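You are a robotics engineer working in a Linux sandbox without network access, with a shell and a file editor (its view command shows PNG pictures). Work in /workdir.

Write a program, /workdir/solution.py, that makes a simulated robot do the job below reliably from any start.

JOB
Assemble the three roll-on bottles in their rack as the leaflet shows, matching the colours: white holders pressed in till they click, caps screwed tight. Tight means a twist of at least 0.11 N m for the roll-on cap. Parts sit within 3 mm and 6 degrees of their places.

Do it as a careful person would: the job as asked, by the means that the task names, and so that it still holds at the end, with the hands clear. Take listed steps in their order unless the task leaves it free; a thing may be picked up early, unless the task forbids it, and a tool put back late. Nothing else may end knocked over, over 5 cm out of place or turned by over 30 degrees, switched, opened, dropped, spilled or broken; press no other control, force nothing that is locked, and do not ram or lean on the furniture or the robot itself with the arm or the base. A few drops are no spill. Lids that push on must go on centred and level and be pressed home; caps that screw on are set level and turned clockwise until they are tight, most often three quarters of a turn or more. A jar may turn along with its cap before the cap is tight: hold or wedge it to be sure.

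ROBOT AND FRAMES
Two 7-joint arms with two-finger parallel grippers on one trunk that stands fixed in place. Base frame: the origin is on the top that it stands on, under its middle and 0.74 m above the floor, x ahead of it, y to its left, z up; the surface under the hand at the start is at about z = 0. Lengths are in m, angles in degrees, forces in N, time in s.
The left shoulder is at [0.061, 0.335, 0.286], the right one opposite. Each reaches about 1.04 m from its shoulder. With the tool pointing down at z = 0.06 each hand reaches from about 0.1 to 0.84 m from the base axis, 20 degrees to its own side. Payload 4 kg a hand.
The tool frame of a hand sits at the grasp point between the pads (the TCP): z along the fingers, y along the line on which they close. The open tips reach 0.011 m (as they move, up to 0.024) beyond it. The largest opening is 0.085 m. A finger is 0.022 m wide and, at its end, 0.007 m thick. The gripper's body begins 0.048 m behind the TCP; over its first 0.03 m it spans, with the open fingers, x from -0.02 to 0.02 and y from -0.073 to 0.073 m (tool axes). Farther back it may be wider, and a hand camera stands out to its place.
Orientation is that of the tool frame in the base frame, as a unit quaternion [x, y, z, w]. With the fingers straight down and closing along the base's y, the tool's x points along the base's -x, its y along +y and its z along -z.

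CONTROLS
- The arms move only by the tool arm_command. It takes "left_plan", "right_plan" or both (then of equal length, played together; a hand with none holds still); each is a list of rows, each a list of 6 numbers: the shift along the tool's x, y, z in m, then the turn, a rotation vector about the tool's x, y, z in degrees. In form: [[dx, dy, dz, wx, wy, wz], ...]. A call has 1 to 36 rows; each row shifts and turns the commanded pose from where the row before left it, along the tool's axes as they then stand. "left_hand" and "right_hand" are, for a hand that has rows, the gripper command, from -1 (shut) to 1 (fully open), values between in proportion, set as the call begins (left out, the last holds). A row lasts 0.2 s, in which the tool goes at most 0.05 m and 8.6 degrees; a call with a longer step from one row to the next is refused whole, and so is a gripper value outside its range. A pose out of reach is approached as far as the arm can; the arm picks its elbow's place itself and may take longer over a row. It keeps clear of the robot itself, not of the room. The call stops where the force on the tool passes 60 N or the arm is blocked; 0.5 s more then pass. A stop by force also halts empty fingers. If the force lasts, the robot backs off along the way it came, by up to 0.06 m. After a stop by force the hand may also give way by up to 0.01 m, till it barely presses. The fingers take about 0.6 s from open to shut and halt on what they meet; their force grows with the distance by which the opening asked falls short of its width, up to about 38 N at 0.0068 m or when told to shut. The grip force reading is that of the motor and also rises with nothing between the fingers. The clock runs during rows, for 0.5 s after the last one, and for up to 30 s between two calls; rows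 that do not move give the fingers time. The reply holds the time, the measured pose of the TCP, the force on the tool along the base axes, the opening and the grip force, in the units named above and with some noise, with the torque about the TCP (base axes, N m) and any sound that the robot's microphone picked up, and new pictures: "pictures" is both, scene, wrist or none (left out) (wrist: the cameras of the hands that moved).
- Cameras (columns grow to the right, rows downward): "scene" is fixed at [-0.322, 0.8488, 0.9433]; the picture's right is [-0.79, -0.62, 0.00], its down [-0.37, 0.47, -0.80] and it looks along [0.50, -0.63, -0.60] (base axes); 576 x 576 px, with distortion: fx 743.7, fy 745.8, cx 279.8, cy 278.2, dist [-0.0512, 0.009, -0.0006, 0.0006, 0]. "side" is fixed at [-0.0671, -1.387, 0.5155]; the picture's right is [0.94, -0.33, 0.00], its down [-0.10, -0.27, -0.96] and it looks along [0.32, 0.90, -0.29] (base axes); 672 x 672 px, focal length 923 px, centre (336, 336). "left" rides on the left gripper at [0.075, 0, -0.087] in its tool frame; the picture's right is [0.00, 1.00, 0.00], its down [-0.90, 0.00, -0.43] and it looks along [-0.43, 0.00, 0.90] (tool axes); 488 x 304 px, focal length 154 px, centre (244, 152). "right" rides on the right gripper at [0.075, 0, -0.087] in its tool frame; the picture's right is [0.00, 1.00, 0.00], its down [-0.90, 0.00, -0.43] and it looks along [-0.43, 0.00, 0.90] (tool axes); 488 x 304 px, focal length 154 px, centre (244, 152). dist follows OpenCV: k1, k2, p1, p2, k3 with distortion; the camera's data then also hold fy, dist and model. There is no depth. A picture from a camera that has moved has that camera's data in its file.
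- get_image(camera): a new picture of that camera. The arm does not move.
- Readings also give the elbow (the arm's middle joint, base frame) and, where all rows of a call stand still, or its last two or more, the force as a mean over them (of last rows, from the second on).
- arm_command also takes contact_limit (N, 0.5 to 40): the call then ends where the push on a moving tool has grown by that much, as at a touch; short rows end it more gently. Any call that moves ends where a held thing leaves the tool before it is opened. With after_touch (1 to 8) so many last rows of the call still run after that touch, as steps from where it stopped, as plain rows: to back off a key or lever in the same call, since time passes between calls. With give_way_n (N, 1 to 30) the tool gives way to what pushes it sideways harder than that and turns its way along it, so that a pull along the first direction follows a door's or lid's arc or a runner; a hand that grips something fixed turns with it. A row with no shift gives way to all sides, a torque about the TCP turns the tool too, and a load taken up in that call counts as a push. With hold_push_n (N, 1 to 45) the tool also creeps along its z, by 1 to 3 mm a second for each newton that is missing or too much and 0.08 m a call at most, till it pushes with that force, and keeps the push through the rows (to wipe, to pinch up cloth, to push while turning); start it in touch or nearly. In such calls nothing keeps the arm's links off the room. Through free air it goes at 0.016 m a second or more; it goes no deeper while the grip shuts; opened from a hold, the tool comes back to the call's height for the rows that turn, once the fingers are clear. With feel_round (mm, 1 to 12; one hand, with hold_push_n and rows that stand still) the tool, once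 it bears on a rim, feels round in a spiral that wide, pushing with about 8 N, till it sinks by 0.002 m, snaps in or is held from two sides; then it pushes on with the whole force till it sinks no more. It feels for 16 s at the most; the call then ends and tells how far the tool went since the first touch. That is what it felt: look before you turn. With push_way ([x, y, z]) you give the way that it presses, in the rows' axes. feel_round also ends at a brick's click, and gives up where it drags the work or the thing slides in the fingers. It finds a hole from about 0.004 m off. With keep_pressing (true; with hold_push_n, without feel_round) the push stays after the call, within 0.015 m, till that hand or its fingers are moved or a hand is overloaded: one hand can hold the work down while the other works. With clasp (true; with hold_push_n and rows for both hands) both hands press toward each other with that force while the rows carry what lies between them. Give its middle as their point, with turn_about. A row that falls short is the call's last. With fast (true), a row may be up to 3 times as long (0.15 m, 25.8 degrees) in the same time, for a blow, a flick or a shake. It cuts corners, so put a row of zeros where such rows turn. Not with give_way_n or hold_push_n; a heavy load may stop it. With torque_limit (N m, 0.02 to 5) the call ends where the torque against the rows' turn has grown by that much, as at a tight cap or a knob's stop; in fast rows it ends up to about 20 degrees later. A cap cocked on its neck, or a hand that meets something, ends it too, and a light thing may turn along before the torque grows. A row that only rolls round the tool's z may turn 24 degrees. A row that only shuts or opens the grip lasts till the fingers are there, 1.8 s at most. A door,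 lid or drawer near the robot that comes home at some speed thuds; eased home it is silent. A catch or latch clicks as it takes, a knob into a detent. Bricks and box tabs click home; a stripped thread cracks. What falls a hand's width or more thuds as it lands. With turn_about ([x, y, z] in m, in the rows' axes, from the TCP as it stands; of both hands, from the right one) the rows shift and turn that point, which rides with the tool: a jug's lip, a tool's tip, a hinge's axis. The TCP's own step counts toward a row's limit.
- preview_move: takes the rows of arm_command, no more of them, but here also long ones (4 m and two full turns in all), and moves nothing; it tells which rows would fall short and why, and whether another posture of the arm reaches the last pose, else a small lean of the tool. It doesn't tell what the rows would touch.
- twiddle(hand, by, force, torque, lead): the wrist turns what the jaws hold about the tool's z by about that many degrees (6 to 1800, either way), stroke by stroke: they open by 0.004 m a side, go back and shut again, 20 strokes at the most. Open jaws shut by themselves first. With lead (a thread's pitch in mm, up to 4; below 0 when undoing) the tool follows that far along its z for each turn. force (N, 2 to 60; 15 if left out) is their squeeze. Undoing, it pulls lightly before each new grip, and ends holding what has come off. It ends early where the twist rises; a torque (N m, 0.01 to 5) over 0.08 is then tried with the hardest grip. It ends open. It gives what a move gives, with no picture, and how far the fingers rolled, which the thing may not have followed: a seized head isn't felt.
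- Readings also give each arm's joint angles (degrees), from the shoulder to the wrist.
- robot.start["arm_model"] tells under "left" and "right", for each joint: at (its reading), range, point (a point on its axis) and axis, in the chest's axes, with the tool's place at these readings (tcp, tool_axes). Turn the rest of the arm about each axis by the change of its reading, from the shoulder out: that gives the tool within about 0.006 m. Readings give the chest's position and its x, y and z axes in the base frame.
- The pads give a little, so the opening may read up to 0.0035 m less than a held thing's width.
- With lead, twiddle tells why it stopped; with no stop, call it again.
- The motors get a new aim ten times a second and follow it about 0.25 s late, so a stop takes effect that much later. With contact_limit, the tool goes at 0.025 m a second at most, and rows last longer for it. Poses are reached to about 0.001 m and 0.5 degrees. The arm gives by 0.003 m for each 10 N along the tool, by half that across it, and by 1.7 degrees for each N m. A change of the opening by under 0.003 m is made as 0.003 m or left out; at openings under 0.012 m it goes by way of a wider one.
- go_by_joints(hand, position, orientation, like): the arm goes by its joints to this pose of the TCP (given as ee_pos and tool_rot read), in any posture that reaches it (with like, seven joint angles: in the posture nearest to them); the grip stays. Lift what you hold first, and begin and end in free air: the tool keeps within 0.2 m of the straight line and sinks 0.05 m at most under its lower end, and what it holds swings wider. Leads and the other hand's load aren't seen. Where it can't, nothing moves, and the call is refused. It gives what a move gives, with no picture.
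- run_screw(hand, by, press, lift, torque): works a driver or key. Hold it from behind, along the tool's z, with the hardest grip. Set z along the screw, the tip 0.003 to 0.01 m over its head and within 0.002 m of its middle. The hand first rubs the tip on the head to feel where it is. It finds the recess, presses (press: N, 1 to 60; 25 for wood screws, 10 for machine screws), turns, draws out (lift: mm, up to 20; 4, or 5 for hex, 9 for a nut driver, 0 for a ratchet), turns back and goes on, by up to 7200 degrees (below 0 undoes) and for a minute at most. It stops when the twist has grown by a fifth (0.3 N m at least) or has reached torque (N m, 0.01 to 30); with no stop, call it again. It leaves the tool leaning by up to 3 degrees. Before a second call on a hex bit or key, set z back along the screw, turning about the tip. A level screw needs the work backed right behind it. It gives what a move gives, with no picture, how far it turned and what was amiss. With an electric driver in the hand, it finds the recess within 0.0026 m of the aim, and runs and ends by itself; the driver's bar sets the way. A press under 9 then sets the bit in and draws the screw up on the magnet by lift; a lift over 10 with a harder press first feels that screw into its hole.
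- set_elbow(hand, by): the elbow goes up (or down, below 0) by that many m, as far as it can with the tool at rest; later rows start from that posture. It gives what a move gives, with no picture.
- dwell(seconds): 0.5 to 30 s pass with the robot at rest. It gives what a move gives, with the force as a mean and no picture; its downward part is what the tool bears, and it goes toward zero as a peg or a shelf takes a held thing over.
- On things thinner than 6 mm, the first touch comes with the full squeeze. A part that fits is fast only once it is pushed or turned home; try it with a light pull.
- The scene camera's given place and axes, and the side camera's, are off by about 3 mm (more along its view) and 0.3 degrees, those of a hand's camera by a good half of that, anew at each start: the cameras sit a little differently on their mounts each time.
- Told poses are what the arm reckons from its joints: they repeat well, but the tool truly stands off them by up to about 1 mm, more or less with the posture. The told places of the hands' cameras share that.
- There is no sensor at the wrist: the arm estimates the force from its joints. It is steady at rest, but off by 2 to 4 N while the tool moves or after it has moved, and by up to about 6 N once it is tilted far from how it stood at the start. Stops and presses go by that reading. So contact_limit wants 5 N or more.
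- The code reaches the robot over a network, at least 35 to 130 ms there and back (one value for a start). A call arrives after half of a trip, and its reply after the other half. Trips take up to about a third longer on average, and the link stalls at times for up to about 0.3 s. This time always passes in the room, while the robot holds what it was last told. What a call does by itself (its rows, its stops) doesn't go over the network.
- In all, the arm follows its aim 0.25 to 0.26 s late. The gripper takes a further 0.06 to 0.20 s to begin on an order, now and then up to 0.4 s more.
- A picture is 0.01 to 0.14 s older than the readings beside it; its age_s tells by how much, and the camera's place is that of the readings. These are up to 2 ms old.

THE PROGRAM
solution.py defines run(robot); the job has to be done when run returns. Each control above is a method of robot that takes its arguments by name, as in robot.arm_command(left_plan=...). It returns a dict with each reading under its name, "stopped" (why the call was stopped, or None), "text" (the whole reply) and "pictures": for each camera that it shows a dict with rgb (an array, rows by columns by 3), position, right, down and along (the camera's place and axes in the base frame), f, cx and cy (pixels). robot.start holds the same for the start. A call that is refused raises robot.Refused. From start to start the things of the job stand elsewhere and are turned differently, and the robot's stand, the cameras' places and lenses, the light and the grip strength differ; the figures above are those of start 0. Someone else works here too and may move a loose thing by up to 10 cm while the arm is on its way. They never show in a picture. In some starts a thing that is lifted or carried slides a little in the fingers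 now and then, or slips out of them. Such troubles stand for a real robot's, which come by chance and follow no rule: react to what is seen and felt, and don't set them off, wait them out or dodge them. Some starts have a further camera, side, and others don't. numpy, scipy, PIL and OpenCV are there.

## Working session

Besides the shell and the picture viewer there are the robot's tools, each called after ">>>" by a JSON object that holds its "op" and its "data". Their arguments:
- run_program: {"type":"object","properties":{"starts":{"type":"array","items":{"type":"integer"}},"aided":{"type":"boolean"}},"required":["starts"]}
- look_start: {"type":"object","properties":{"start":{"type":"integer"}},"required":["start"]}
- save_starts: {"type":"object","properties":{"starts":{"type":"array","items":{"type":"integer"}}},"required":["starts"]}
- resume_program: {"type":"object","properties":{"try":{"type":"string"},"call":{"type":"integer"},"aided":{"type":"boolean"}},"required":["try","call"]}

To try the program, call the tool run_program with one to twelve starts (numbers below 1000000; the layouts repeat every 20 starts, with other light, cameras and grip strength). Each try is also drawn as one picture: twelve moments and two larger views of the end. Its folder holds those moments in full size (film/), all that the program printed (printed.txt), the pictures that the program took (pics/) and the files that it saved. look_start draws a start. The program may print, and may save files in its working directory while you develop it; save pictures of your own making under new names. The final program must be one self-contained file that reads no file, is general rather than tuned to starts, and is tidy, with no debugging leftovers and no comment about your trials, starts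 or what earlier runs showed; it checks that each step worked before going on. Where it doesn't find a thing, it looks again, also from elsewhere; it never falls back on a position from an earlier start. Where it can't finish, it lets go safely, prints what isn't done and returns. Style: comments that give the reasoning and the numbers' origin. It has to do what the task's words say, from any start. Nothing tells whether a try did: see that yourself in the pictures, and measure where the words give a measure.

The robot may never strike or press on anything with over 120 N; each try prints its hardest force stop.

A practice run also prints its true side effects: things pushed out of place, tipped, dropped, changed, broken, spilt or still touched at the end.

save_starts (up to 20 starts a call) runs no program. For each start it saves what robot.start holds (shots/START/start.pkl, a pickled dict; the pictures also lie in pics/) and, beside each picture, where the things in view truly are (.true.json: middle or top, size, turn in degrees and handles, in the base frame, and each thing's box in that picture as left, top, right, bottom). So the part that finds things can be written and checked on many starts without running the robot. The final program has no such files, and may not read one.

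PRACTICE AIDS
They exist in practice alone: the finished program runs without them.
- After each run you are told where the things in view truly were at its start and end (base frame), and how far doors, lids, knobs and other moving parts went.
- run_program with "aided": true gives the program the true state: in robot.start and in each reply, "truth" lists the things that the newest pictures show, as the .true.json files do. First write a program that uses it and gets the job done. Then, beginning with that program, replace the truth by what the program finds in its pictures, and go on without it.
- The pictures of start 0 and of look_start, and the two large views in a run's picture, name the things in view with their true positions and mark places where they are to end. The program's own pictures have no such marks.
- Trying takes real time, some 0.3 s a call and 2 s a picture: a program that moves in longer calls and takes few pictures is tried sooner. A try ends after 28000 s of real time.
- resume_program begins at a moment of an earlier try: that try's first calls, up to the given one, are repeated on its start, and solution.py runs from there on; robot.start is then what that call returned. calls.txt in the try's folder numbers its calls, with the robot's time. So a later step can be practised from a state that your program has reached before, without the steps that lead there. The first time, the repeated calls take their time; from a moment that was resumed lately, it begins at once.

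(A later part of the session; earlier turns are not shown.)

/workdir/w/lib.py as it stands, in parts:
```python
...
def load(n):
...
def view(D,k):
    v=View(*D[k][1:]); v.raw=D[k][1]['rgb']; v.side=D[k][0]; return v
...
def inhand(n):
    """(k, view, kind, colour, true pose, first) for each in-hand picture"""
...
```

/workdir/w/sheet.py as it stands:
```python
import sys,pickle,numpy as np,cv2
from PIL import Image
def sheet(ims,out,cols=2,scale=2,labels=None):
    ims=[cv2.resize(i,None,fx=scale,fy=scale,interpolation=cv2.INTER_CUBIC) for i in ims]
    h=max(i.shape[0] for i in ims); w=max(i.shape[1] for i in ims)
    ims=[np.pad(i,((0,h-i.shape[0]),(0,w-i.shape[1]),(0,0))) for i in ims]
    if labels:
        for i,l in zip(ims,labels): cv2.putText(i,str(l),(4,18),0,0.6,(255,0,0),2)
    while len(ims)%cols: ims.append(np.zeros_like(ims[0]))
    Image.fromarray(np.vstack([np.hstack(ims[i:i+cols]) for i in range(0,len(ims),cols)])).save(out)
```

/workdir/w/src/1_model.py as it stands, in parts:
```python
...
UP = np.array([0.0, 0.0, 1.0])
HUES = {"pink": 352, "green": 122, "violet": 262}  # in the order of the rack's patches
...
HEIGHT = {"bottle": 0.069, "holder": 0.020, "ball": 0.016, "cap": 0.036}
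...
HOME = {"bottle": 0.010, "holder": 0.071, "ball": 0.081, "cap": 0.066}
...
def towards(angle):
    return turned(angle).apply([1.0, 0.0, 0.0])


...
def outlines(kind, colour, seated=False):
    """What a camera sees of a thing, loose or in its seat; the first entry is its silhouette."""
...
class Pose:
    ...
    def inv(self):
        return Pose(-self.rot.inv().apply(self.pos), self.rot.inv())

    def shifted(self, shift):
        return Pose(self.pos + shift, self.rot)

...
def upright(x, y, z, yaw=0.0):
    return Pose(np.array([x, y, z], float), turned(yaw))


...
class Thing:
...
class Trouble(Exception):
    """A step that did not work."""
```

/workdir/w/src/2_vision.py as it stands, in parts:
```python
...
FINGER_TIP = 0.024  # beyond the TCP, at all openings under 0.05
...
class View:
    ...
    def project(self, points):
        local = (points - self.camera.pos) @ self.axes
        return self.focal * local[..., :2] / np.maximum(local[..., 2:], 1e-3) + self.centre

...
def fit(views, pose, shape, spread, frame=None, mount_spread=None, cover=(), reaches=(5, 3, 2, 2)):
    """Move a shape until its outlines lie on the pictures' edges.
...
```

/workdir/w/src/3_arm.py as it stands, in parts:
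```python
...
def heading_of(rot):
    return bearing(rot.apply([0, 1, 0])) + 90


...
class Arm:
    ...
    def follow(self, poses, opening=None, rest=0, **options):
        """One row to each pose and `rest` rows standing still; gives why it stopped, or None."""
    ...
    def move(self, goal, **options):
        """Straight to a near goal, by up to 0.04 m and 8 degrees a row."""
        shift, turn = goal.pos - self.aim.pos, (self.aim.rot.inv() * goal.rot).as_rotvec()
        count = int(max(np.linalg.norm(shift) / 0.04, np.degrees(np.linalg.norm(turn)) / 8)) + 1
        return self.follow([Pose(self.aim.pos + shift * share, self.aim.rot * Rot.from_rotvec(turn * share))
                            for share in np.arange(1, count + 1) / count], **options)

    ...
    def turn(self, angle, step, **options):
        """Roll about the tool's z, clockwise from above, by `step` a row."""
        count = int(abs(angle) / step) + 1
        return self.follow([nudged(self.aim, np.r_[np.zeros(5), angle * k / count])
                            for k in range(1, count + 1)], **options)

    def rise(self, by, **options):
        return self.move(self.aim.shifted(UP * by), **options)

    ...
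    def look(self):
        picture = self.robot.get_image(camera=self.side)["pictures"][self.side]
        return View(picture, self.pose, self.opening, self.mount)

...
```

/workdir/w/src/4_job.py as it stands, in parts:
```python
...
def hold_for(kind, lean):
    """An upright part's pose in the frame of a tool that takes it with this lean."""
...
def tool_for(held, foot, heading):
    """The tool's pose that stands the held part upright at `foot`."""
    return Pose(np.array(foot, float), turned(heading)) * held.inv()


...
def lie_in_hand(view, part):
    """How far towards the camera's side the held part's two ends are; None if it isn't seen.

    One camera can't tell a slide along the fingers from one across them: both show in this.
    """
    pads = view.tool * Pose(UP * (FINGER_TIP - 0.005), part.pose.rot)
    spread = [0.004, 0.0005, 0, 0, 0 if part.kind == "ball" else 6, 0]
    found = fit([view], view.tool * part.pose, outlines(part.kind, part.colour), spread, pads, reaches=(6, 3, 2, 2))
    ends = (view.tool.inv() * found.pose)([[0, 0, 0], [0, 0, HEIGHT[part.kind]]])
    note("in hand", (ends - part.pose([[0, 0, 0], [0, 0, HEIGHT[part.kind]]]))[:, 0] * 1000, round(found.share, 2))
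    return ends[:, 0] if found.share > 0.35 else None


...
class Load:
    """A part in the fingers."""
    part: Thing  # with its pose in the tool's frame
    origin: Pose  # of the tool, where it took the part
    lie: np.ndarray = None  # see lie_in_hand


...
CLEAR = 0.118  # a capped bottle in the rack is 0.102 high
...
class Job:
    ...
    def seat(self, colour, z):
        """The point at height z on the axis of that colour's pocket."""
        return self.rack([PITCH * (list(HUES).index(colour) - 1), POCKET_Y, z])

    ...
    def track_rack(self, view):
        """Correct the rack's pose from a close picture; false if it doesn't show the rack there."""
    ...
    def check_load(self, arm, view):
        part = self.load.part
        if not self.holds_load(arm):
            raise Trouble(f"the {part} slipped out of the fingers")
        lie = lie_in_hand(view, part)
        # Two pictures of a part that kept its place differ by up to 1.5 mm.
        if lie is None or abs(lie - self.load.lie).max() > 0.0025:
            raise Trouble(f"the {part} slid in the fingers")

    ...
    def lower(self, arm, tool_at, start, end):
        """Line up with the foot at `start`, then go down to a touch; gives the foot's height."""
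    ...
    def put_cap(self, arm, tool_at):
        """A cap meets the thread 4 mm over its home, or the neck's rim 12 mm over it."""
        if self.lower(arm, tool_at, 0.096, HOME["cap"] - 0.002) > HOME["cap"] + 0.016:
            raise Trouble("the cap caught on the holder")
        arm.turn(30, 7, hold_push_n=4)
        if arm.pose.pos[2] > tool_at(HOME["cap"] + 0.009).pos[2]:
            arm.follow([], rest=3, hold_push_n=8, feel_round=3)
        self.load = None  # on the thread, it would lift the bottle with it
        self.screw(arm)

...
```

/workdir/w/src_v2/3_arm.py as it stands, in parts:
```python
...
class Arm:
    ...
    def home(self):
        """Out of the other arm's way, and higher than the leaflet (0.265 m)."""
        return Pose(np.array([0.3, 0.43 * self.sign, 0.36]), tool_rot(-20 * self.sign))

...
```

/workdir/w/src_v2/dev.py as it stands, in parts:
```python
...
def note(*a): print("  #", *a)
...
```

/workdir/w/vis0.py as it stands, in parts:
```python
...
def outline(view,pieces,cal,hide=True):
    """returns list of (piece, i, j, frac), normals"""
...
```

```bash
cd /workdir/w; sed -n '415,445p;478,503p;545,575p' /workdir/runs/018_start8/printed.txt | grep -v "^  # all" | cut -c1-150; grep -n "holder green" -A32 /workdir/runs/018_start8/printed.txt | cut -c1-140 | tail -22
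```

```text
    [view 68 right]
  # plan 1.0
      432.1 r [ 414.  -322.7  141.5] h45.0 l0.4 w84.8 g0.0 F[0.3, -0.2, -0.3] T0.08 q[  0  20  -2 118   1  43  43] 
      433.4 r [ 412.9 -323.8   91.4] h45.0 l0.3 w48.8 g0.1 F[-0.1, -1.8, -0.5] T0.2 q[  0  26  -2 122   1  32  43] 
    [view 69 right]
  # close [ 0.4127 -0.3231  0.005 ] [-0.6991  0.2984  0.    ] 0.0 1.0
      434.3 r [ 412.3 -323.    72.6] h45.1 l0.6 w48.8 g0.1 F[0.0, -0.2, -0.1] T0.09 q[ -1  28  -2 122   1  30  44] 
      436.1 r [ 412.1 -322.8   42.9] h45.1 l0.3 w48.8 g0.1 F[0.6, 0.5, -1.9] T0.08 q[  0  32  -1 124   1  23  43] 
      437.9 r [ 412.3 -323.    43. ] h45.1 l0.3 w30.8 g39.7 F[1.3, 1.3, -2.0] T0.02 q[  0  32  -1 124   1  23  43] 
  @ roll-on cap [0.413, -0.322, 0.023] tool [ 1.1 -0.2 20. ] tilt 0 yaw -93.0
    [view 70 right]
  # in hand [ 3.2222 -1.6495] 0.74
      439.3 r [ 413.  -323.6  157.2] h45.1 l0.3 w30.8 g38.7 F[1.0, 0.4, -2.1] T-0.02 q[ -1  18  -2 117   1  46  43] 
      446.4 r [164.9 -98.3 156.1] h-16.0 l0.2 w30.8 g39.4 F[-0.6, 1.3, -2.3] T0.08 q[ 64   7  -2 133   0  41 -82] 
      447.6 r [165.  -98.2 156. ] h-16.4 l0.3 w30.8 g39.3 F[-0.8, 1.1, -1.2] T0.11 q[ 64   7  -2 132   0  41 -82] 
  @ roll-on cap [0.165, -0.099, 0.136] tool [ 0.3  0.7 20. ] tilt 1 yaw -154.0
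    [view 71 right]
  # in hand [ 1.4703 -1.4191] 0.72
  # rack [ 0.0536 -0.1719  0.    ] 0.04 1.0 234
      448.7 r [164.1 -99.4 139.6] h-16.4 l0.0 w30.8 g38.8 F[-0.7, -0.8, -2.8] T-0.04 q[ 64   9  -2 134   0  37 -82] 
      449.7 r [164.6 -98.9 137. ] h-16.4 l0.1 w30.8 g38.9 F[-0.9, -0.8, -2.2] T-0.02 q[ 64   9  -2 135   0  36 -82] 
      450.6 r [164.5 -98.4 133.7] h-16.0 l0.0 w30.8 g38.9 F[1.5, -1.4, 0.0] T0.01 q[ 64  10  -2 135   0  35 -82] 
  # lined up [-0.1312  0.1685 -0.3005]
      451.8 r [165.1 -98.  128.1] h-16.0 l0.1 w30.8 g38.7 F[0.9, -0.6, -1.2] T0.03 q[ 64  11  -2 135   1  34 -82] stopped in row 1 (right hand): the f
  # foot 0.0900994983936553
Mishap: the cap caught on the holder.
  @ roller ball [0.165, -0.1, 0.089] tool [ 0.5  2.  39.1] tilt 34 yaw -74.0
  @ roll-on cap [0.165, -0.098, 0.108] tool [-0.1  0.1 20.1] tilt 0 yaw -154.0
    [view 72 right]
  # 
  # plan 1.0
      531.1 r [ 413.2 -323.8  141.7] h45.2 l0.1 w39.6 g0.1 F[-0.4, -0.5, -2.3] T0.15 q[  1  19   0 118   0  43  45] 
      532.5 r [ 412.2 -323.    91.7] h44.7 l0.1 w48.8 g0.0 F[-1.8, -1.7, -3.2] T-0.09 q[  1  26   0 122   0  33  44] 
    [view 80 right]
  # close [ 0.4131 -0.3224  0.0053] [0.1625 0.7991 0.    ] 0.0 1.0
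      533.4 r [ 412.9 -321.4   73.3] h45.2 l0.4 w48.8 g0.1 F[-0.3, 0.5, -1.5] T0.07 q[  2  28   0 122   0  30  44] 
      535.1 r [ 412.8 -322.4   43.4] h45.0 l0.2 w48.8 g0.0 F[0.5, -0.2, -0.1] T0.21 q[  1  33   0 124   0  24  44] 
      536.7 r [ 412.9 -322.3   43.4] h45.0 l0.1 w30.8 g39.4 F[-0.8, -0.3, 0.1] T0.17 q[  1  32   0 124   0  24  44] 
  @ roll-on cap [0.413, -0.322, 0.023] tool [ 0.3 -0.1 20.4] tilt 0 yaw -93.0
    [view 81 right]
  # in hand [ 1.8336 -1.533 ] 0.73
      538.0 r [ 412.7 -322.9  157.1] h45.0 l0.1 w30.8 g38.8 F[2.7, -1.4, -3.3] T-0.07 q[  0  18  -1 117   0  46  44] 
      545.1 r [164.4 -98.6 155.8] h-15.9 l0.2 w30.8 g40.0 F[-2.1, -0.5, -2.8] T0.1 q[ 62   7  -4 133   1  40 -82] 
      546.2 r [164.8 -98.7 156.7] h-16.4 l0.3 w30.8 g38.9 F[-2.3, -0.5, -2.6] T0.05 q[ 62   7  -4 132   0  41 -82] 
  @ roll-on cap [0.164, -0.099, 0.136] tool [-0.6  0.4 20.7] tilt 1 yaw -155.0
    [view 82 right]
  # in hand [ 0.8894 -1.7187] 0.7
  # rack [0.1233 0.0753 0.    ] -0.07 1.0 234
      547.4 r [164.8 -99.  140. ] h-16.3 l0.0 w30.8 g39.4 F[-1.1, -0.1, -2.2] T0.09 q[ 62   9  -4 134   1  37 -83] 
      548.4 r [164.7 -99.1 136.9] h-16.4 l0.1 w30.8 g38.8 F[-0.2, -0.6, -2.7] T0.07 q[ 62  10  -4 135   1  36 -83] 
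      549.4 r [165.  -98.7 134.4] h-16.4 l0.1 w30.8 g39.1 F[-0.4, 0.8, -1.1] T-0.04 q[ 62  10  -4 135   1  35 -83] 
  # lined up [ 0.2666 -0.096   0.3173]
      550.5 r [165.4 -98.4 128.2] h-16.4 l0.1 w30.8 g39.1 F[-1.5, -1.1, -1.0] T0.02 q[ 62  11  -4 135   1  34 -83] stopped in row 1 (right hand): the 
  # foot 0.09011726528916712
Mishap: the cap caught on the holder.
  @ roller ball [0.165, -0.1, 0.089] tool [ 0.1  1.7 39.2] tilt 34 yaw -74.0
      634.4 r [ 412.4 -322.7   43.2] h44.9 l0.3 w48.8 g0.2 F[-0.4, 0.8, -1.1] T0.15 q[  2  32   1 124   0  23  44] 
      636.1 r [ 412.3 -322.8   43.2] h44.9 l0.3 w30.8 g38.9 F[-0.3, 0.7, -0.9] T0.14 q[  2  32   0 124   0  23  44] 
  @ roll-on cap [0.412, -0.323, 0.023] tool [-0.4 -0.2 20.2] tilt 0 yaw -94.0
    [view 92 right]
  # in hand [ 2.1076 -2.528 ] 0.68
      637.4 r [ 412.7 -323.1  156.5] h44.9 l0.3 w30.8 g38.6 F[0.1, 0.0, -1.4] T-0.01 q[  1  18   0 117   0  45  44] 
      644.5 r [164.2 -99.1 155.7] h-15.9 l0.2 w30.8 g39.0 F[1.2, -1.3, -1.0] T0.15 q[ 64   7  -2 133   0  40 -82] 
      645.7 r [164.4 -98.4 156.1] h-16.4 l0.3 w30.8 g39.0 F[0.0, -1.8, -2.5] T0.1 q[ 64   7  -2 132   0  41 -82] 
  @ roll-on cap [0.164, -0.098, 0.136] tool [-0.4 -0.4 20.1] tilt 0 yaw -155.0
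    [view 93 right]
  # in hand [-0.0085 -1.7588] 0.68
  # rack [0.0863 0.0081 0.    ] 0.06 1.0 233
      646.8 r [164.2 -98.7 140.3] h-16.4 l0.0 w30.8 g38.7 F[1.2, -0.7, 0.1] T-0.06 q[ 64   9  -2 134   0  37 -82] 
      647.8 r [164.5 -98.3 137.1] h-16.6 l0.1 w30.8 g38.3 F[0.0, -0.4, 0.1] T-0.01 q[ 64  10  -2 134   0  36 -82] 
      648.7 r [164.7 -98.2 133.5] h-16.0 l0.0 w30.8 g38.7 F[-0.4, -1.2, 0.0] T0.07 q[ 64  10  -2 135   0  35 -82] 
  # lined up [ 0.3043  0.5136 -0.3981]
      650.7 r [164.4 -98.6 108. ] h-15.9 l0.1 w30.8 g38.7 F[0.5, 0.0, 0.5] T0.17 q[ 64  14  -2 137   1  29 -82] stopped in row 1 (right hand): the for
  # foot 0.07010186227615556
      652.3 r [164.2 -98.7 107.7] h-46.0 l0.1 w30.8 g39.5 F[0.3, -1.0, 5.0] T-0.08 q[  70   14    6  138   -3   28 -108] 
      708.3 r [164.2 -98.7 105.7] h33.1 l1.1 w45.6 g0.1 F[0.0, 0.1, -2.6] T0.2 q[ 72  15   8 137  -4  29 -28] fingers rolled: 509.0 | strokes: 6 | sto
      709.9 r [164.1 -98.7 105.8] h33.1 l1.0 w30.8 g40.3 F[-0.1, 0.4, -2.4] T0.18 q[ 72  15   8 137  -4  29 -28] 
      711.3 r [164.2 -98.7 105.8] h30.6 l1.0 w30.8 g39.6 F[-0.5, -0.4, -1.0] T0.03 q[ 73  15   8 137  -4  29 -30] 
      712.7 r [164.3 -98.6 105.8] h28.8 l0.9 w30.4 g40.0 F[1.5, 1.0, -0.8] T0.33 q[ 73  15   9 137  -5  29 -31] 
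      714.0 r [163.9 -98.6 105.8] h25.9 l0.9 w30.8 g40.0 F[0.8, -0.5, -2.9] T0.16 q[ 74  15  10 137  -5  29 -34] 
      715.4 r [164.  -98.6 105.8] h23.7 l0.8 w30.8 g40.6 F[2.1, -0.4, -2.0] T0.35 q[ 74  15  10 137  -5  29 -36] 
      716.8 r [163.8 -98.7 105.8] h21.6 l0.8 w30.8 g40.2 F[1.9, -1.8, -1.7] T0.55 q[ 74  15  10 137  -6  29 -38] 
      718.4 r [163.7 -98.7 105.8] h20.5 l1.1 w44.4 g0.0 F[0.7, -0.2, -1.0] T0.03 q[ 75  15  11 137  -5  30 -40] 
  # twist 0.52
      719.5 r [164.4 -99.5 142.1] h20.5 l1.1 w44.4 g0.1 F[-0.7, 1.3, -2.9] T0.06 q[ 76   9  12 134  -2  38 -42] 
    [view 94 right]
  # rack [ 0.0162 -0.2246  0.    ] 0.09 1.0 106
218-      257.9 l [339.6 264.9  75.8] h-15.1 l0.1 w40.8 g0.1 F[-0.2, -2.5, 1.9] T0.06 q[ 13  23   0 134   0  24   2] 
219-    [view 39 left]
220-  # close [0.3396 0.264  0.005 ] [ 0.6139 -0.3235  0.    ] 0.0 0.96
221-      258.8 l [339.5 264.   57.1] h-15.1 l0.1 w40.8 g0.1 F[0.1, -0.2, 2.3] T0.04 q[ 13  26   0 135   0  19   2] 
222-      260.1 l [340. 264.  40.] h-15.1 l0.2 w40.8 g0.1 F[2.2, -1.9, 0.8] T0.13 q[ 13  29   0 135   0  16   2] 
223-      261.8 l [339.7 264.2  39.9] h-15.1 l0.3 w22.8 g39.1 F[1.6, 0.2, 0.9] T0.15 q[ 12  29   0 136   0  15   2] 
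224-  @ ball holder [0.339, 0.264, 0.015] tool [-0.7  0.3 24.9] tilt 0 yaw -77.0
225-    [view 40 left]
226-  # in hand [-0.7778  0.3213] 0.82
227-      263.2 l [339.8 263.8 153.7] h-15.1 l0.3 w22.8 g39.0 F[0.8, -0.4, 2.6] T-0.09 q[ 12  11  -1 128   0  41   2] 
228-      266.3 l [ 230.2 -101.3  152.9] h269.0 l0.0 w22.8 g39.4 F[-0.1, -1.2, 0.5] T-0.02 q[67 30 -2 96  1 53 22] 
229-      267.5 l [ 230.7 -100.8  153.1] h269.1 l0.0 w22.8 g39.3 F[-0.2, -1.2, 0.5] T-0.01 q[67 30 -2 96  1 53 22] 
230-  @ ball holder [0.23, -0.1, 0.128] tool [-0.8  0.7 25.1] tilt 0 yaw -153.0
231-    [view 41 left]
232-  # in hand [-2.1043 -0.014 ] 0.47
233-  # rack [0.1865 0.1447 0.    ] 0.02 1.0 219
234-      268.7 l [ 231.5 -100.8  124. ] h269.1 l0.0 w22.8 g39.6 F[0.1, -0.5, 2.5] T0.17 q[67 33 -2 98  2 49 21] 
235-      269.7 l [ 230.7 -100.5  120.8] h269.1 l0.0 w22.8 g39.1 F[-1.1, -2.1, 2.1] T0.12 q[67 33 -2 99  2 48 21] 
236-      270.7 l [ 231.  -100.7  117.7] h268.5 l0.0 w22.8 g39.8 F[1.7, -1.1, 0.2] T0.08 q[66 33 -2 99  2 48 22] 
237-  # lined up [ 0.1945  0.2263 -0.2   ]
238-      271.9 l [ 230.8 -101.7  112.2] h268.5 l0.3 w22.8 g39.0 F[1.3, -1.0, 0.1] T0.04 q[67 34 -2 99  2 47 21] stopped in row 1 (left hand
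239-  # foot 0.07730002849154802
```

```bash
cd /workdir/w; python3 - <<'E'
from lib import *
D=load((18,5)); D3=load((18,3)); D8=load((18,8))
c=(80,230,174,314)
ims=[D[k][1]['rgb'][c[0]:c[1],c[2]:c[3]] for k in (34,35,40,41,59,60)]+[D3[k][1]['rgb'][c[0]:c[1],c[2]:c[3]] for k in (51,52,67,68)]+[D8[k][1]['rgb'][c[0]:c[1],c[2]:c[3]] for k in (34,35)]
sheet(ims,'z.png',4,2.8,[34,35,40,41,59,60,51,52,67,68,34,35])
E
```

```text
(no output)
```

View /workdir/w/z.png

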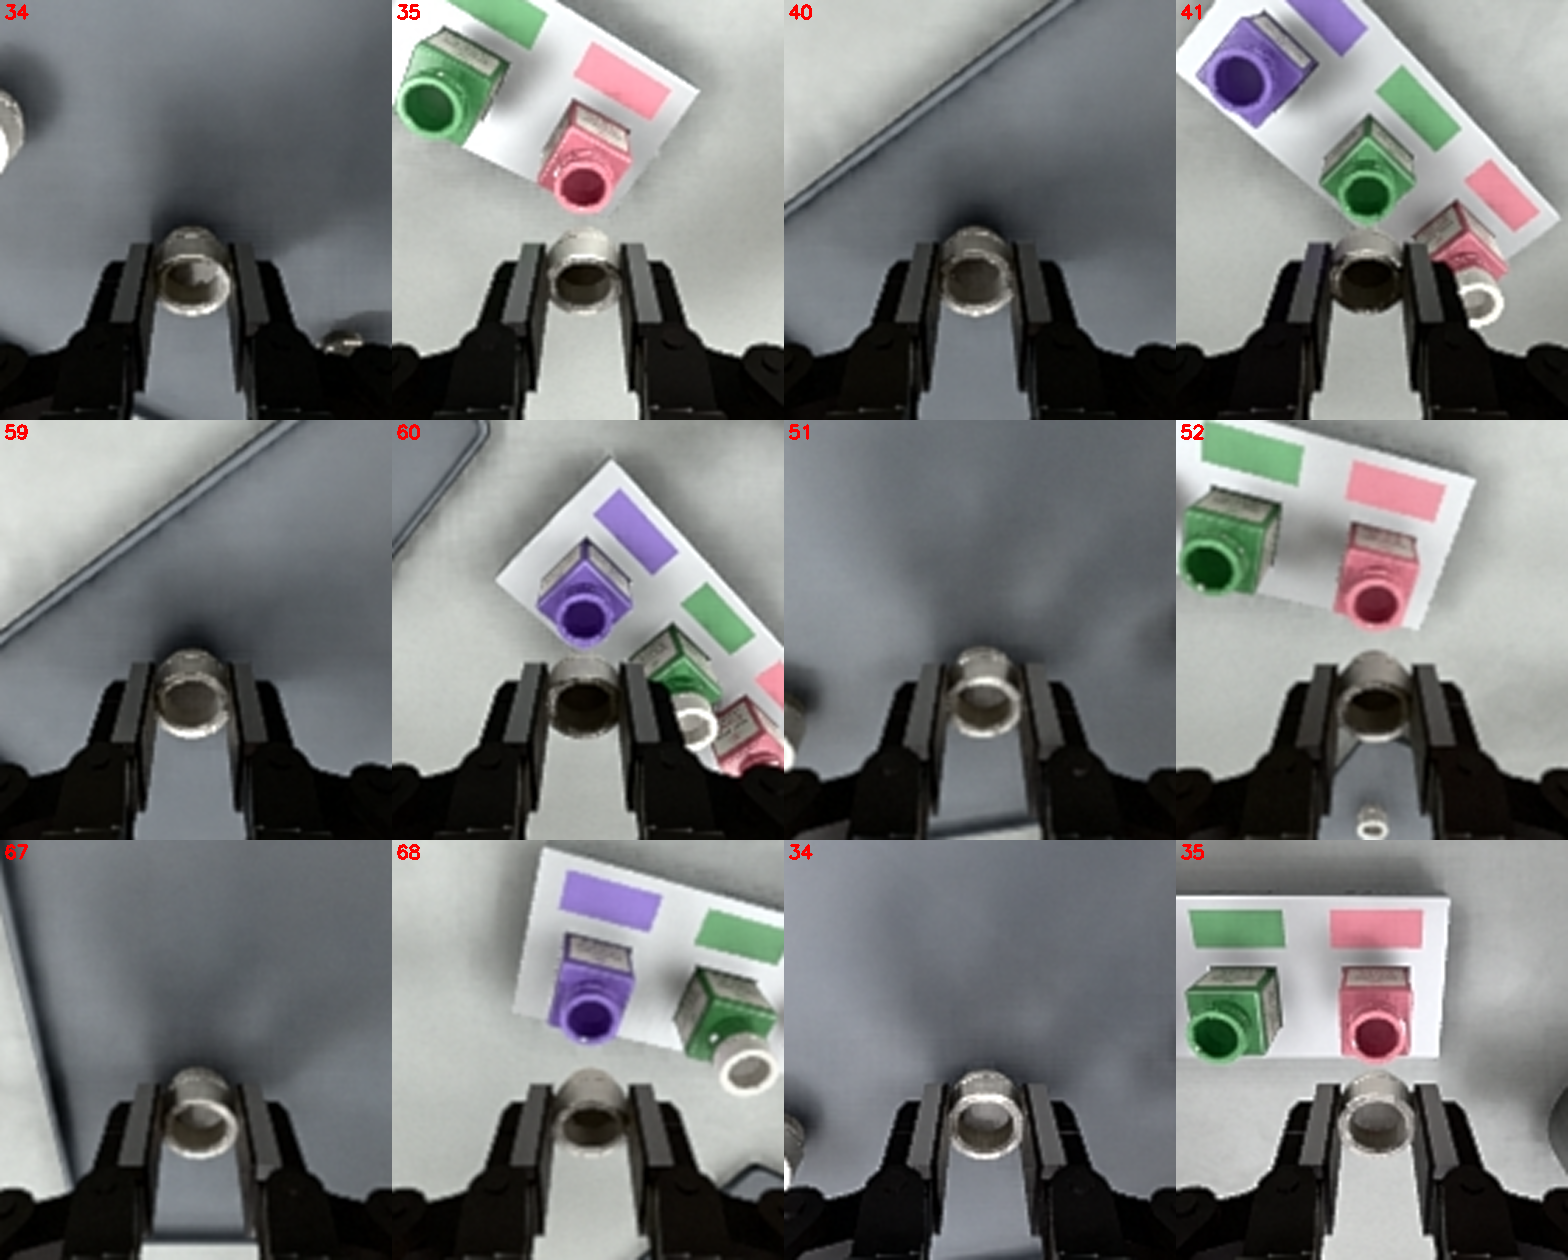

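```bash
cd /workdir/w; awk '/Couldn/{f=1} f' /workdir/runs/018_start5/printed.txt | grep -E "view|# all|# close|=====" | head -16 | cut -c1-420;  awk '/Couldn/{f=1} f' /workdir/runs/018_start5/printed.txt | grep -E "view|# all|# close|=====" | grep -B9 "0.3924" | cut -c1-420; grep -A14 "foot 0.0773" /workdir/runs/018_start8/printed.txt | cut -c1-160
```

```text
  # ===== holder violet
    [view 62 left]
    [view 63 left]
    [view 64 left]
    [view 65 left]
    [view 66 left]
  # all [('white holder', [392.0, 238.0, 16.0], 175, 22, 0.77), ('white holder', [392.0, 238.0, 17.0], 82, 1, 0.61), ('white holder', [392.0, 239.0, 17.0], 72, 180, 0.7), ('white holder', [392.0, 238.0, 10.0], 2, 78, 0.76), ('white holder', [528.0, -101.0, 17.0], 73, 5, 0.66), ('white holder', [530.0, -102.0, 17.0], 68, 176, 0.52), ('white holder', [195.0, 28.0, 42.0], 72, -114, 0.56), ('white holder', [355.0, -195.0
    [view 67 left]
    [view 68 left]
  # all [('white holder', [392.0, 238.0, 17.0], 71, -17, np.float64(0.63)), ('white holder', [392.0, 238.0, 17.0], 84, 158, 0.69), ('white holder', [392.0, 238.0, 15.0], 178, 15, 0.72), ('white holder', [392.0, 238.0, 10.0], 2, 179, 0.71), ('white holder', [390.0, 236.0, 17.0], 82, 50, 0.54)]
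    [view 69 left]
    [view 70 left]
  # close [0.3894 0.2384 0.0254] [-2.543   0.5199  0.    ] 0.0 0.22
    [view 71 left]
  # ===== holder violet
    [view 72 left]
    [view 99 left]
  # ===== holder violet
    [view 100 left]
    [view 101 left]
  # all [('white holder', [391.0, 238.0, 11.0], 8, 10, 0.77), ('white holder', [393.0, 238.0, 17.0], 77, 170, 0.65), ('white holder', [391.0, 239.0, 17.0], 71, -27, np.float64(0.51)), ('white holder', [392.0, 238.0, 16.0], 175, -136, 0.61), ('white holder', [392.0, 238.0, 17.0], 73, -167, 0.68), ('white holder', [389.0, 237.0, 12.0], 62, 13, 0.51), ('white holder', [357.0, -196.0, 17.0], 76, -43, 0.51), ('white holde
    [view 102 left]
    [view 103 left]
  # all [('white holder', [392.0, 238.0, 16.0], 176, 13, np.float64(0.72)), ('white holder', [392.0, 237.0, 11.0], 5, 133, 0.75)]
    [view 104 left]
  # close [0.3924 0.2378 0.0007] [0.0846 0.6212 0.    ] 0.0 0.8
  # foot 0.07730002849154802
      274.1 l [ 231.4 -101.9  110.6] h268.7 l0.4 w22.8 g39.8 F[-1.2, 4.1, 12.9] T0.15 q[66 34 -3 99  2 47 22] 
  # pressed 15 0.1106 
      276.3 l [ 231.3 -102.7  105.9] h268.7 l0.5 w22.8 g38.1 F[0.5, 3.5, 20.6] T0.08 q[ 66  34  -3 100   2  46  21] heard: snap
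  # pressed 22 0.1059 snap
      278.3 l [ 231.3 -102.5  106. ] h268.7 l0.5 w35.6 g0.1 F[2.9, -1.0, 1.1] T-0.06 q[ 66  34  -3 100   2  46  21] 
      279.5 l [ 230.6 -101.4  131.5] h268.7 l0.1 w35.6 g0.0 F[1.3, -1.5, 1.2] T-0.05 q[66 32 -3 98  2 50 21] 
    [view 42 left]
  # rack [-0.0255 -0.0793  0.    ] -0.1 1.0 248
  # at seat holder [([0.4, -0.6, -1.0], 0.73), ([0.3, 0.2, 7.9], 0.37), ([0.3, -0.6, 9.8], 0.35)]
  # ===== holder violet
      280.5 l [ 231.2 -101.5  142.2] h268.7 l0.0 w35.6 g0.1 F[-0.2, -1.2, 1.7] T-0.02 q[66 31 -3 97  2 52 21] 
      283.8 l [349.8 279.9 270.1] h0.2 l0.2 w35.6 g0.0 F[1.4, -1.4, 0.2] T-0.07 q[ 13   1   4 113   0  66 -10] 
      285.0 l [349.8 280.2 269.9] h-0.2 l0.0 w85.2 g0.1 F[1.0, -1.6, 2.4] T-0.04 q[ 13   1   4 113   0  66  -9] 
    [view 43 left]
```

```bash
cd /workdir/w; python3 - <<'E'
from lib import *
D=load((18,5))
P=np.array([.392,.238,.01]); ims=[]; ks=(65,66,67,68,70,104)
for k in ks:
    v=view(D,k); c=v.project(P).round().astype(int); r=30
    im=np.pad(v.raw,((r,r),(r,r),(0,0)))[c[1]:c[1]+2*r,c[0]:c[0]+2*r]
    ims.append(im)
sheet(ims,'z.png',3,7,ks)
E
```

```text
(no output)
```

View /workdir/w/z.png

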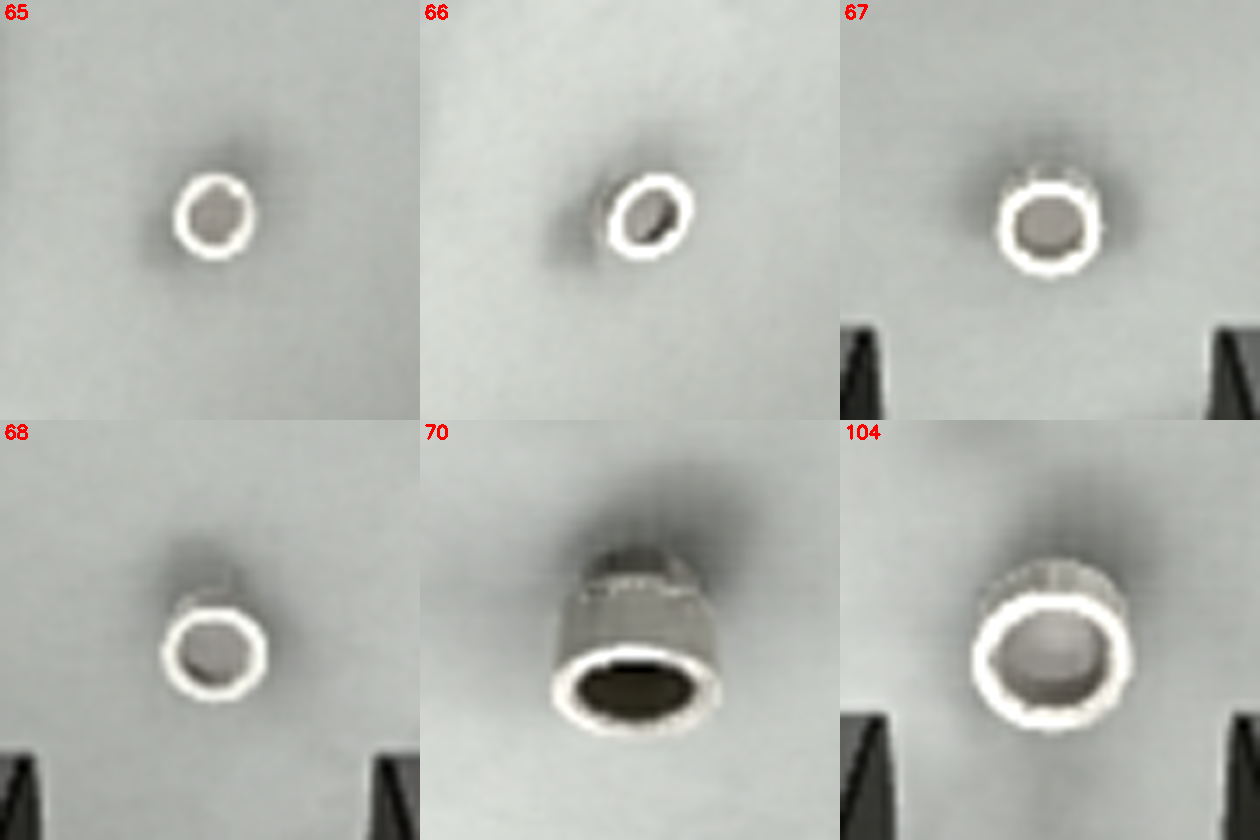

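```bash
cd /workdir/w; cat > t11.py <<'E'
from lib import *
import lib
def variants(view,part):
    pads = view.tool * Pose(UP * (FINGER_TIP - 0.005), part.pose.rot)
    spread = [0.004, 0.0005, 0, 0, 6, 0]
    sh=outlines('holder','white')[:2]
    out=[]
    for shape in (sh,[replace(o,signal='dark') for o in sh]):
        f=fit([view], view.tool * part.pose, shape, spread, pads, reaches=(6, 3, 2, 2))
        pts=[[0,0,0],[0,0,.02]]
        out.append(((((view.tool.inv()*f.pose)(pts)-part.pose(pts))[:,0]*1000).round(1).tolist(),round(f.share,2)))
    return out
for n in [(18,5),(18,3),(18,6),(18,8),(16,2)]:
    for k,v,kind,col,pose,first in inhand(n):
        if kind!='holder': continue
        part=Thing(kind,col,v.tool.inv()*pose)
        sl=Thing(kind,col,part.pose.shifted(UP*-.005))
        print(n,k,first,variants(v,part),'| slid5',variants(v,sl))
E
python3 t11.py
```

```text
(18, 5) 34 True [([-2.0, 0.1], 0.65), ([2.4, 1.7], 0.28)] | slid5 [([1.5, 4.1], 0.67), ([7.1, 5.4], 0.29)]
(18, 5) 35 False [([0.4, 0.1], 0.41), ([-0.8, -0.2], 0.49)] | slid5 [([3.2, 3.5], 0.37), ([3.7, 3.7], 0.4)]
(18, 5) 40 True [([-0.8, 0.2], 0.72), ([3.4, 1.1], 0.28)] | slid5 [([2.2, 3.5], 0.7), ([7.7, 4.6], 0.37)]
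(18, 5) 41 False [([-4.2, -0.2], 0.29), ([0.3, 0.7], 0.32)] | slid5 [([0.5, 3.3], 0.32), ([5.4, 4.3], 0.31)]
(18, 5) 51 True [([-1.2, 0.4], 0.59), ([2.7, 1.2], 0.3)] | slid5 [([3.3, 4.2], 0.6), ([7.9, 5.1], 0.28)]
(18, 5) 52 False [([0.5, 0.1], 0.44), ([-1.0, -0.1], 0.56)] | slid5 [([1.0, 2.8], 0.38), ([5.8, 4.1], 0.34)]
(18, 5) 59 True [([-1.1, -0.2], 0.79), ([3.4, 0.7], 0.28)] | slid5 [([2.4, 3.2], 0.79), ([7.7, 4.5], 0.32)]
(18, 5) 60 False [([-3.6, -0.6], 0.29), ([-0.6, -0.0], 0.35)] | slid5 [([2.6, 3.2], 0.26), ([3.6, 3.5], 0.34)]
(18, 5) 105 True [([-1.6, 0.3], 0.84), ([2.8, 1.2], 0.35)] | slid5 [([2.3, 3.8], 0.72), ([7.3, 4.7], 0.3)]
(18, 5) 106 False [([-5.8, -0.8], 0.33), ([-0.3, 0.1], 0.37)] | slid5 [([-1.1, 2.6], 0.29), ([3.7, 3.6], 0.36)]
(18, 3) 51 True [([-1.6, -0.3], 0.74), ([2.5, 0.5], 0.32)] | slid5 [([3.2, 3.4], 0.59), ([7.3, 4.4], 0.34)]
(18, 3) 52 False [([-1.0, -0.0], 0.46), ([-0.9, -0.0], 0.51)] | slid5 [([4.3, 3.9], 0.45), ([1.9, 3.4], 0.47)]
(18, 3) 59 True [([-0.9, 0.2], 0.89), ([3.1, 1.0], 0.34)] | slid5 [([3.2, 3.8], 0.76), ([7.6, 4.5], 0.33)]
(18, 3) 60 False [([-2.2, -0.6], 0.41), ([-1.0, -0.4], 0.51)] | slid5 [([3.3, 3.0], 0.47), ([1.8, 2.8], 0.51)]
(18, 3) 67 True [([-1.9, -0.1], 0.74), ([1.7, 0.6], 0.3)] | slid5 [([2.4, 4.1], 0.64), ([6.6, 4.7], 0.31)]
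(18, 3) 68 False [([1.5, 0.8], 0.41), ([-1.0, 0.3], 0.48)] | slid5 [([6.9, 5.0], 0.41), ([1.6, 3.7], 0.39)]
(18, 3) 78 True [([-0.7, 0.8], 0.67), ([2.8, 1.4], 0.3)] | slid5 [([4.2, 4.9], 0.56), ([7.7, 5.4], 0.29)]
(18, 3) 79 False [([-1.7, -0.8], 0.41), ([-2.2, -0.9], 0.54)] | slid5 [([3.8, 3.4], 0.45), ([3.8, 3.5], 0.37)]
(18, 6) 45 True [([0.0, 1.3], 0.69), ([3.5, 2.1], 0.33)] | slid5 [([5.7, 5.7], 0.59), ([8.6, 6.4], 0.32)]
(18, 6) 46 False [([-0.8, 0.4], 0.66), ([-0.2, 0.5], 0.47)] | slid5 [([5.0, 4.8], 0.64), ([6.1, 5.1], 0.31)]
(18, 6) 53 True [([-1.2, 0.2], 0.73), ([1.8, 0.8], 0.33)] | slid5 [([3.5, 4.0], 0.66), ([7.3, 4.8], 0.33)]
(18, 6) 54 False [([-0.4, 1.1], 0.49), ([-0.2, 1.2], 0.42)] | slid5 [([4.6, 5.0], 0.58), ([4.3, 4.9], 0.4)]
(18, 6) 61 True [([-0.9, 0.2], 0.78), ([2.7, 1.1], 0.39)] | slid5 [([4.7, 4.6], 0.66), ([7.9, 5.5], 0.35)]
(18, 6) 62 False [([0.5, 1.6], 0.48), ([0.2, 1.6], 0.58)] | slid5 [([5.8, 5.9], 0.49), ([2.8, 5.1], 0.47)]
(18, 8) 34 True [([-0.4, 0.9], 0.85), ([3.0, 1.5], 0.35)] | slid5 [([3.0, 4.2], 0.78), ([7.5, 5.0], 0.32)]
(18, 8) 35 False [([-1.6, 0.5], 0.47), ([-0.2, 0.7], 0.52)] | slid5 [([4.0, 4.2], 0.42), ([2.5, 3.9], 0.48)]
(18, 8) 40 True [([-0.2, 0.9], 0.82), ([3.1, 1.5], 0.36)] | slid5 [([3.1, 4.2], 0.79), ([7.7, 4.9], 0.33)]
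(18, 8) 41 False [([-1.8, 0.5], 0.48), ([-0.8, 0.7], 0.52)] | slid5 [([3.9, 4.2], 0.43), ([1.9, 3.9], 0.45)]
(18, 8) 46 True [([0.1, 1.5], 0.74), ([3.7, 2.0], 0.27)] | slid5 [([3.1, 5.7], 0.7), ([7.8, 6.0], 0.25)]
(18, 8) 47 False [([-2.5, 0.0], 0.48), ([-0.5, 0.3], 0.49)] | slid5 [([3.0, 3.7], 0.39), ([2.2, 3.5], 0.45)]
(16, 2) 41 True [([-0.3, 0.9], 0.85), ([3.5, 1.7], 0.35)] | slid5 [([2.9, 4.2], 0.73), ([8.4, 5.3], 0.3)]
(16, 2) 42 False [([0.5, 0.8], 0.45), ([0.2, 0.7], 0.44)] | slid5 [([5.3, 4.5], 0.4), ([5.3, 4.5], 0.42)]
(16, 2) 47 True [([-0.4, 0.9], 0.8), ([2.5, 1.5], 0.3)] | slid5 [([2.5, 4.1], 0.64), ([7.1, 5.2], 0.31)]
(16, 2) 48 False [([-0.7, 0.4], 0.62), ([-0.0, 0.5], 0.48)] | slid5 [([2.0, 3.5], 0.47), ([5.0, 4.1], 0.44)]
(16, 2) 53 True [([-0.3, 0.5], 0.72), ([2.5, 1.2], 0.36)] | slid5 [([2.6, 4.0], 0.68), ([7.2, 4.7], 0.41)]
(16, 2) 54 False [([-0.7, 0.2], 0.57), ([0.4, 0.3], 0.53)] | slid5 [([2.0, 3.2], 0.42), ([4.8, 3.8], 0.47)]
```

```bash
cd /workdir/w; grep -n -E "^ *[0-9]+.*44[0-9]\.|44[6-8]\.[0-9]" /workdir/runs/018_start8/calls.txt | head; grep -E "calibration" /workdir/runs/018_start8/printed.txt; ls /workdir/runs/018_start8; python3 - <<'E'
from lib import *
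D=load((18,8)); m=D[71][4]; print(m.pos.tolist(), m.rot.as_quat().tolist())
E
```

```text
292:292 446.4 s go_by_joints
293:293 447.6 s arm_command
294:294 447.6 s get_image
295:295 448.7 s arm_command
296:296 449.7 s arm_command
  # calibration [ 0.2302 -0.108   0.    ] -1.1981037999140307 1.0 [ 0.0011 -0.0317 -0.1121] [ 0.1244 -0.0351 -0.0281]
  # calibration [ 0.2305 -0.1089  0.    ] -1.0057081708567754 1.0 [-0.0015 -0.0306 -0.1101] [ 0.097  -0.0368 -0.1563]
calls.txt
film
film.png
pics
printed.txt
solution.py
truth.pkl
views.pkl
[0.0011130747311032634, -0.0317183087667884, -0.11210983495032359] [0.0010854046942119326, -0.00030608952942173047, -0.00024490142512239286, 0.9999993341143492]
```

```bash
cd /workdir/w; python3 - <<'E'
def sub(p,a,b):
    s=open(p).read(); assert s.count(a)==1,(s.count(a),a); open(p,'w').write(s.replace(a,b))
J='src/4_job.py'; V='src/2_vision.py'; M='src/1_model.py'
sub(J,'''    """How far towards the camera's side the held part's two ends are; None if it isn't seen.

    One camera can't tell a slide along the fingers from one across them: both show in this.
    """''','''    """How far towards the camera's side the held part's top is; None if it isn't seen.

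    One camera can't tell a slide along the fingers from one across them: both show in this.
    In the gripper's shadow, a holder may show only a quarter of its outline.
    """''')
sub(J,'''    ends = (view.tool.inv() * found.pose)([[0, 0, 0], [0, 0, HEIGHT[part.kind]]])
    note("in hand", (ends - part.pose([[0, 0, 0], [0, 0, HEIGHT[part.kind]]]))[:, 0] * 1000, round(found.share, 2))
    return ends[:, 0] if found.share > 0.35 else None
''','''    top = (view.tool.inv() * found.pose)(UP * HEIGHT[part.kind])
    note("in hand", round((top - part.pose(UP * HEIGHT[part.kind]))[0] * 1000, 1), round(found.share, 2))
    return top[0] if found.share > 0.2 else None
''')
sub(J,"    lie: np.ndarray = None  # see lie_in_hand","    lie: float = None  # see lie_in_hand")
sub(J,"abs(lie - self.load.lie).max() > 0.0025","abs(lie - self.load.lie) > 0.0025")
sub(J,'''        """A cap meets the thread 4 mm over its home, or the neck's rim 12 mm over it."""
        if self.lower(arm, tool_at, 0.096, HOME["cap"] - 0.002) > HOME["cap"] + 0.016:
            raise Trouble("the cap caught on the holder")
        arm.turn(30, 7, hold_push_n=4)
        if arm.pose.pos[2] > tool_at(HOME["cap"] + 0.009).pos[2]:
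            arm.follow([], rest=3, hold_push_n=8, feel_round=3)
        self.load = None  # on the thread, it would lift the bottle with it
''','''        """A cap meets the thread 4 mm over its home.  From 1 mm aside it catches on the holder's rim."""
        self.lower(arm, tool_at, 0.096, HOME["cap"] - 0.002)
        on_thread = tool_at(HOME["cap"] + 0.009).pos[2]
        for reach in (3, 4):
            if arm.pose.pos[2] > on_thread:
                arm.follow([], rest=3, hold_push_n=6, feel_round=reach)
        if arm.pose.pos[2] > on_thread:
            raise Trouble("the cap caught on the holder")
        arm.turn(30, 7, hold_push_n=4)
        self.load = None  # on the thread, it would lift the bottle with it
''')
E
cat > src/exp2.py <<'E'
def run(robot):
    start = robot.start
    pic = start["pictures"]["right"]
    start["pictures"]["left"] = pic
    J = Job(robot); arm = J.right
    arm.mount = Pose(np.array([0.0011130747311032634, -0.0317183087667884, -0.11210983495032359]), Rot.from_quat([0.0010854046942119326, -0.00030608952942173047, -0.00024490142512239286, 0.9999993341143492]))
    J.rack = upright(.2302, -.1082, 0, -1.1); J.tops = dict.fromkeys(HUES, .097)
    J.load = Load(Thing("cap", "pink", hold_for("cap", 0)), arm.pose)
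    h = heading_of(arm.pose.rot)
    for off, ang in ((1.5, 0), (1.5, 180), (2.5, 90), (2.5, 270), (3.5, 45), (3.5, 225), (2, 135), (2, 315)):
        arm.move(tool_for(J.load.part.pose, J.seat("pink", CLEAR), h), rest=2)
        J.track_rack(arm.look())
        note("=====", off, ang, J.rack.pos, J.rack.yaw)
        tool_at = lambda z: tool_for(J.load.part.pose, J.seat("pink", z) + towards(ang) * off / 1000, h)
        J.lower(arm, tool_at, 0.096, HOME["cap"] - 0.002)
        on_thread = tool_at(HOME["cap"] + 0.009).pos[2]
        for reach in (3, 4):
            if arm.pose.pos[2] > on_thread:
                arm.follow([], rest=3, hold_push_n=6, feel_round=reach)
        note("foot", arm.pose.pos[2] - tool_at(0).pos[2])
        arm.rise(0.04)
E
./build.sh dev exp2
```

```text
(no output)
```

>>> {"op": "resume_program", "data": {"try": "018_start8", "call": 294, "aided": true}}

```text
start 8: the program ran to its end; ended at 534 s after 62 calls; force stops 0; side effects: roller pink cap is still touched; picture: runs/019_start8/film.png
truly, at the start (base frame, m): capping rack middle [0.23, -0.108, 0.015], turned -1.0 degrees; roll-on bottle middle [0.439, 0.361, 0.04], turned -77.0 degrees; roller ball middle [0.287, -0.461, 0.013], turned -93.0 degrees; roll-on bottle middle [0.455, 0.291, 0.04], turned -77.0 degrees; roller ball middle [0.293, -0.317, 0.013], turned -93.0 degrees; roll-on bottle middle [0.423, 0.431, 0.04], turned -77.0 degrees; roller ball middle [0.29, -0.389, 0.013], turned -93.0 degrees; ball holder middle [0.306, 0.405, 0.015], turned -77.0 degrees; roll-on cap middle [0.413, -0.323, 0.023], turned -93.0 degrees; ball holder middle [0.322, 0.334, 0.015], turned -77.0 degrees; roll-on cap middle [0.41, -0.395, 0.023], turned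 -93.0 degrees; ball holder middle [0.338, 0.264, 0.015], turned -77.0 degrees; roll-on cap middle [0.407, -0.467, 0.023], turned -93.0 degrees; roll-on leaflet middle [0.612, -0.383, 0.133], turned -89.0 degrees; second roll-on tray middle [0.35, -0.392, 0.006], turned -93.0 degrees; first roll-on tray middle [0.381, 0.348, 0.006], turned -77.0 degrees
truly, at the end (base frame, m): capping rack middle [0.23, -0.108, 0.015], turned -1.0 degrees; roll-on bottle middle [0.165, -0.1, 0.085], turned -91.0 degrees; roller ball middle [0.166, -0.101, 0.13], turned 21.0 degrees; roll-on bottle middle [0.231, -0.1, 0.045], turned -91.0 degrees; roller ball middle [0.231, -0.101, 0.09], turned -131.0 degrees; roll-on bottle middle [0.297, -0.102, 0.045], turned -91.0 degrees; roller ball middle [0.296, -0.102, 0.089], turned -109.0 degrees; ball holder middle [0.297, -0.102, 0.081], turned 176.0 degrees; roll-on cap middle [0.166, -0.1, 0.128], turned -158.0 degrees; ball holder middle [0.166, -0.1, 0.122], turned -166.0 degrees; roll-on cap middle [0.41, -0.395, 0.023], turned -93.0 degrees; ball holder middle [0.231, -0.101, 0.082], turned -155.0 degrees; roll-on cap middle [0.407, -0.467, 0.023], turned -93.0 degrees; second roll-on tray middle [0.35, -0.392, 0.006], turned -93.0 degrees; first roll-on tray middle [0.381, 0.348, 0.006], turned -77.0 degrees; small parcel middle [0.2, 0.8, 0.16], turned 0.0 degrees
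# ===== 2 135 [ 0.2304 -0.1079  0.    ] -1.1712125317345263
      517.7 r [162.8 -97.7 140. ] h-16.6 l0.3 w30.4 g37.8 F[-0.4, -1.6, -2.4] T0.12 q[ 61   9  -5 134   1  37 -84] 
      518.7 r [163.6 -96.8 136.9] h-16.6 l0.2 w30.4 g38.3 F[-0.4, -0.6, -0.9] T0.03 q[ 61  10  -5 134   1  36 -84] 
      519.7 r [162.9 -97.2 134. ] h-16.6 l0.3 w30.4 g38.3 F[-0.4, -0.2, -0.5] T-0.01 q[ 61  10  -5 134   1  35 -84] 
  # lined up [-0.3064 -0.0184  0.    ]
      520.9 r [163.4 -96.3 128. ] h-16.4 l0.2 w30.4 g38.5 F[-0.2, -0.8, -0.7] T0.03 q[ 61  11  -5 135   1  34 -84] stopped in row 1 (right hand): the force on the tool changed by as much as was asked; the commanded pose now lies on the row's line, as far along as the tool got
  # foot 0.09
      526.3 r [164.  -98.1 107.8] h-17.1 l1.2 w30.4 g37.9 F[0.1, -0.9, -1.4] T0.19 q[ 64  15  -4 137   4  29 -88] the right tool went since the first touch: [0.0005, -0.0014, -0.0199] | stopped in row 3 (right hand): it sank and bears again, or is held from two sides; the commanded pose is now the measured one
  # foot 0.0698
      527.2 r [164.1 -97.9 148.2] h-17.1 l1.2 w30.4 g37.5 F[2.4, 0.6, -4.0] T-0.07 q[ 63   8  -5 133   3  39 -87] 
      528.4 r [163.9 -98.1 156.5] h-16.6 l0.3 w30.4 g37.7 F[0.4, -1.5, -1.6] T-0.1 q[ 61   7  -5 132   1  41 -84] 
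  @ roller ball [0.164, -0.099, 0.138] tool [ 0.3  0.8 18.5] tilt 31 yaw 15.0
  @ roll-on cap [0.164, -0.099, 0.137] tool [ 0.3  0.8 19.5] tilt 1 yaw -158.0
  @ ball holder [0.164, -0.099, 0.13] tool [ 0.2  0.8 26.5] tilt 1 yaw -165.0
    [view 8 right]
  # rack [0.0424 0.0432 0.    ] -0.06 1.0 234
  # ===== 2 315 [ 0.2305 -0.1079  0.    ] -1.2313587025863932
      529.5 r [ 166.2 -100.4  139.7] h-16.6 l0.3 w30.4 g37.8 F[0.6, -0.8, -3.8] T0.02 q[ 60   9  -4 134   1  37 -82] 
      530.5 r [ 166.3 -100.   136.7] h-16.6 l0.3 w30.4 g37.8 F[-1.6, 0.1, -3.6] T0.08 q[ 61  10  -4 134   1  36 -82] 
      531.5 r [166.1 -99.9 133.8] h-16.6 l0.3 w30.4 g38.1 F[-1.6, -0.7, -3.2] T0.09 q[ 61  10  -4 135   2  35 -84] 
  # lined up [ 0.0129 -0.0022 -0.2   ]
      533.5 r [166.  -99.6 108.2] h-16.6 l0.2 w30.4 g38.0 F[0.1, 0.0, 0.5] T0.13 q[ 61  14  -4 137   2  29 -84] stopped in row 1 (right hand): the force on the tool changed by as much as was asked; the commanded pose now lies on the row's line, as far along as the tool got
  # foot 0.07020000000000001
  # foot 0.07020000000000001
      534.3 r [ 166.1 -100.   148.1] h-16.4 l0.1 w30.4 g37.3 F[0.5, -0.1, -2.3] T-0.1 q[ 60   8  -5 133   1  39 -83]
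```

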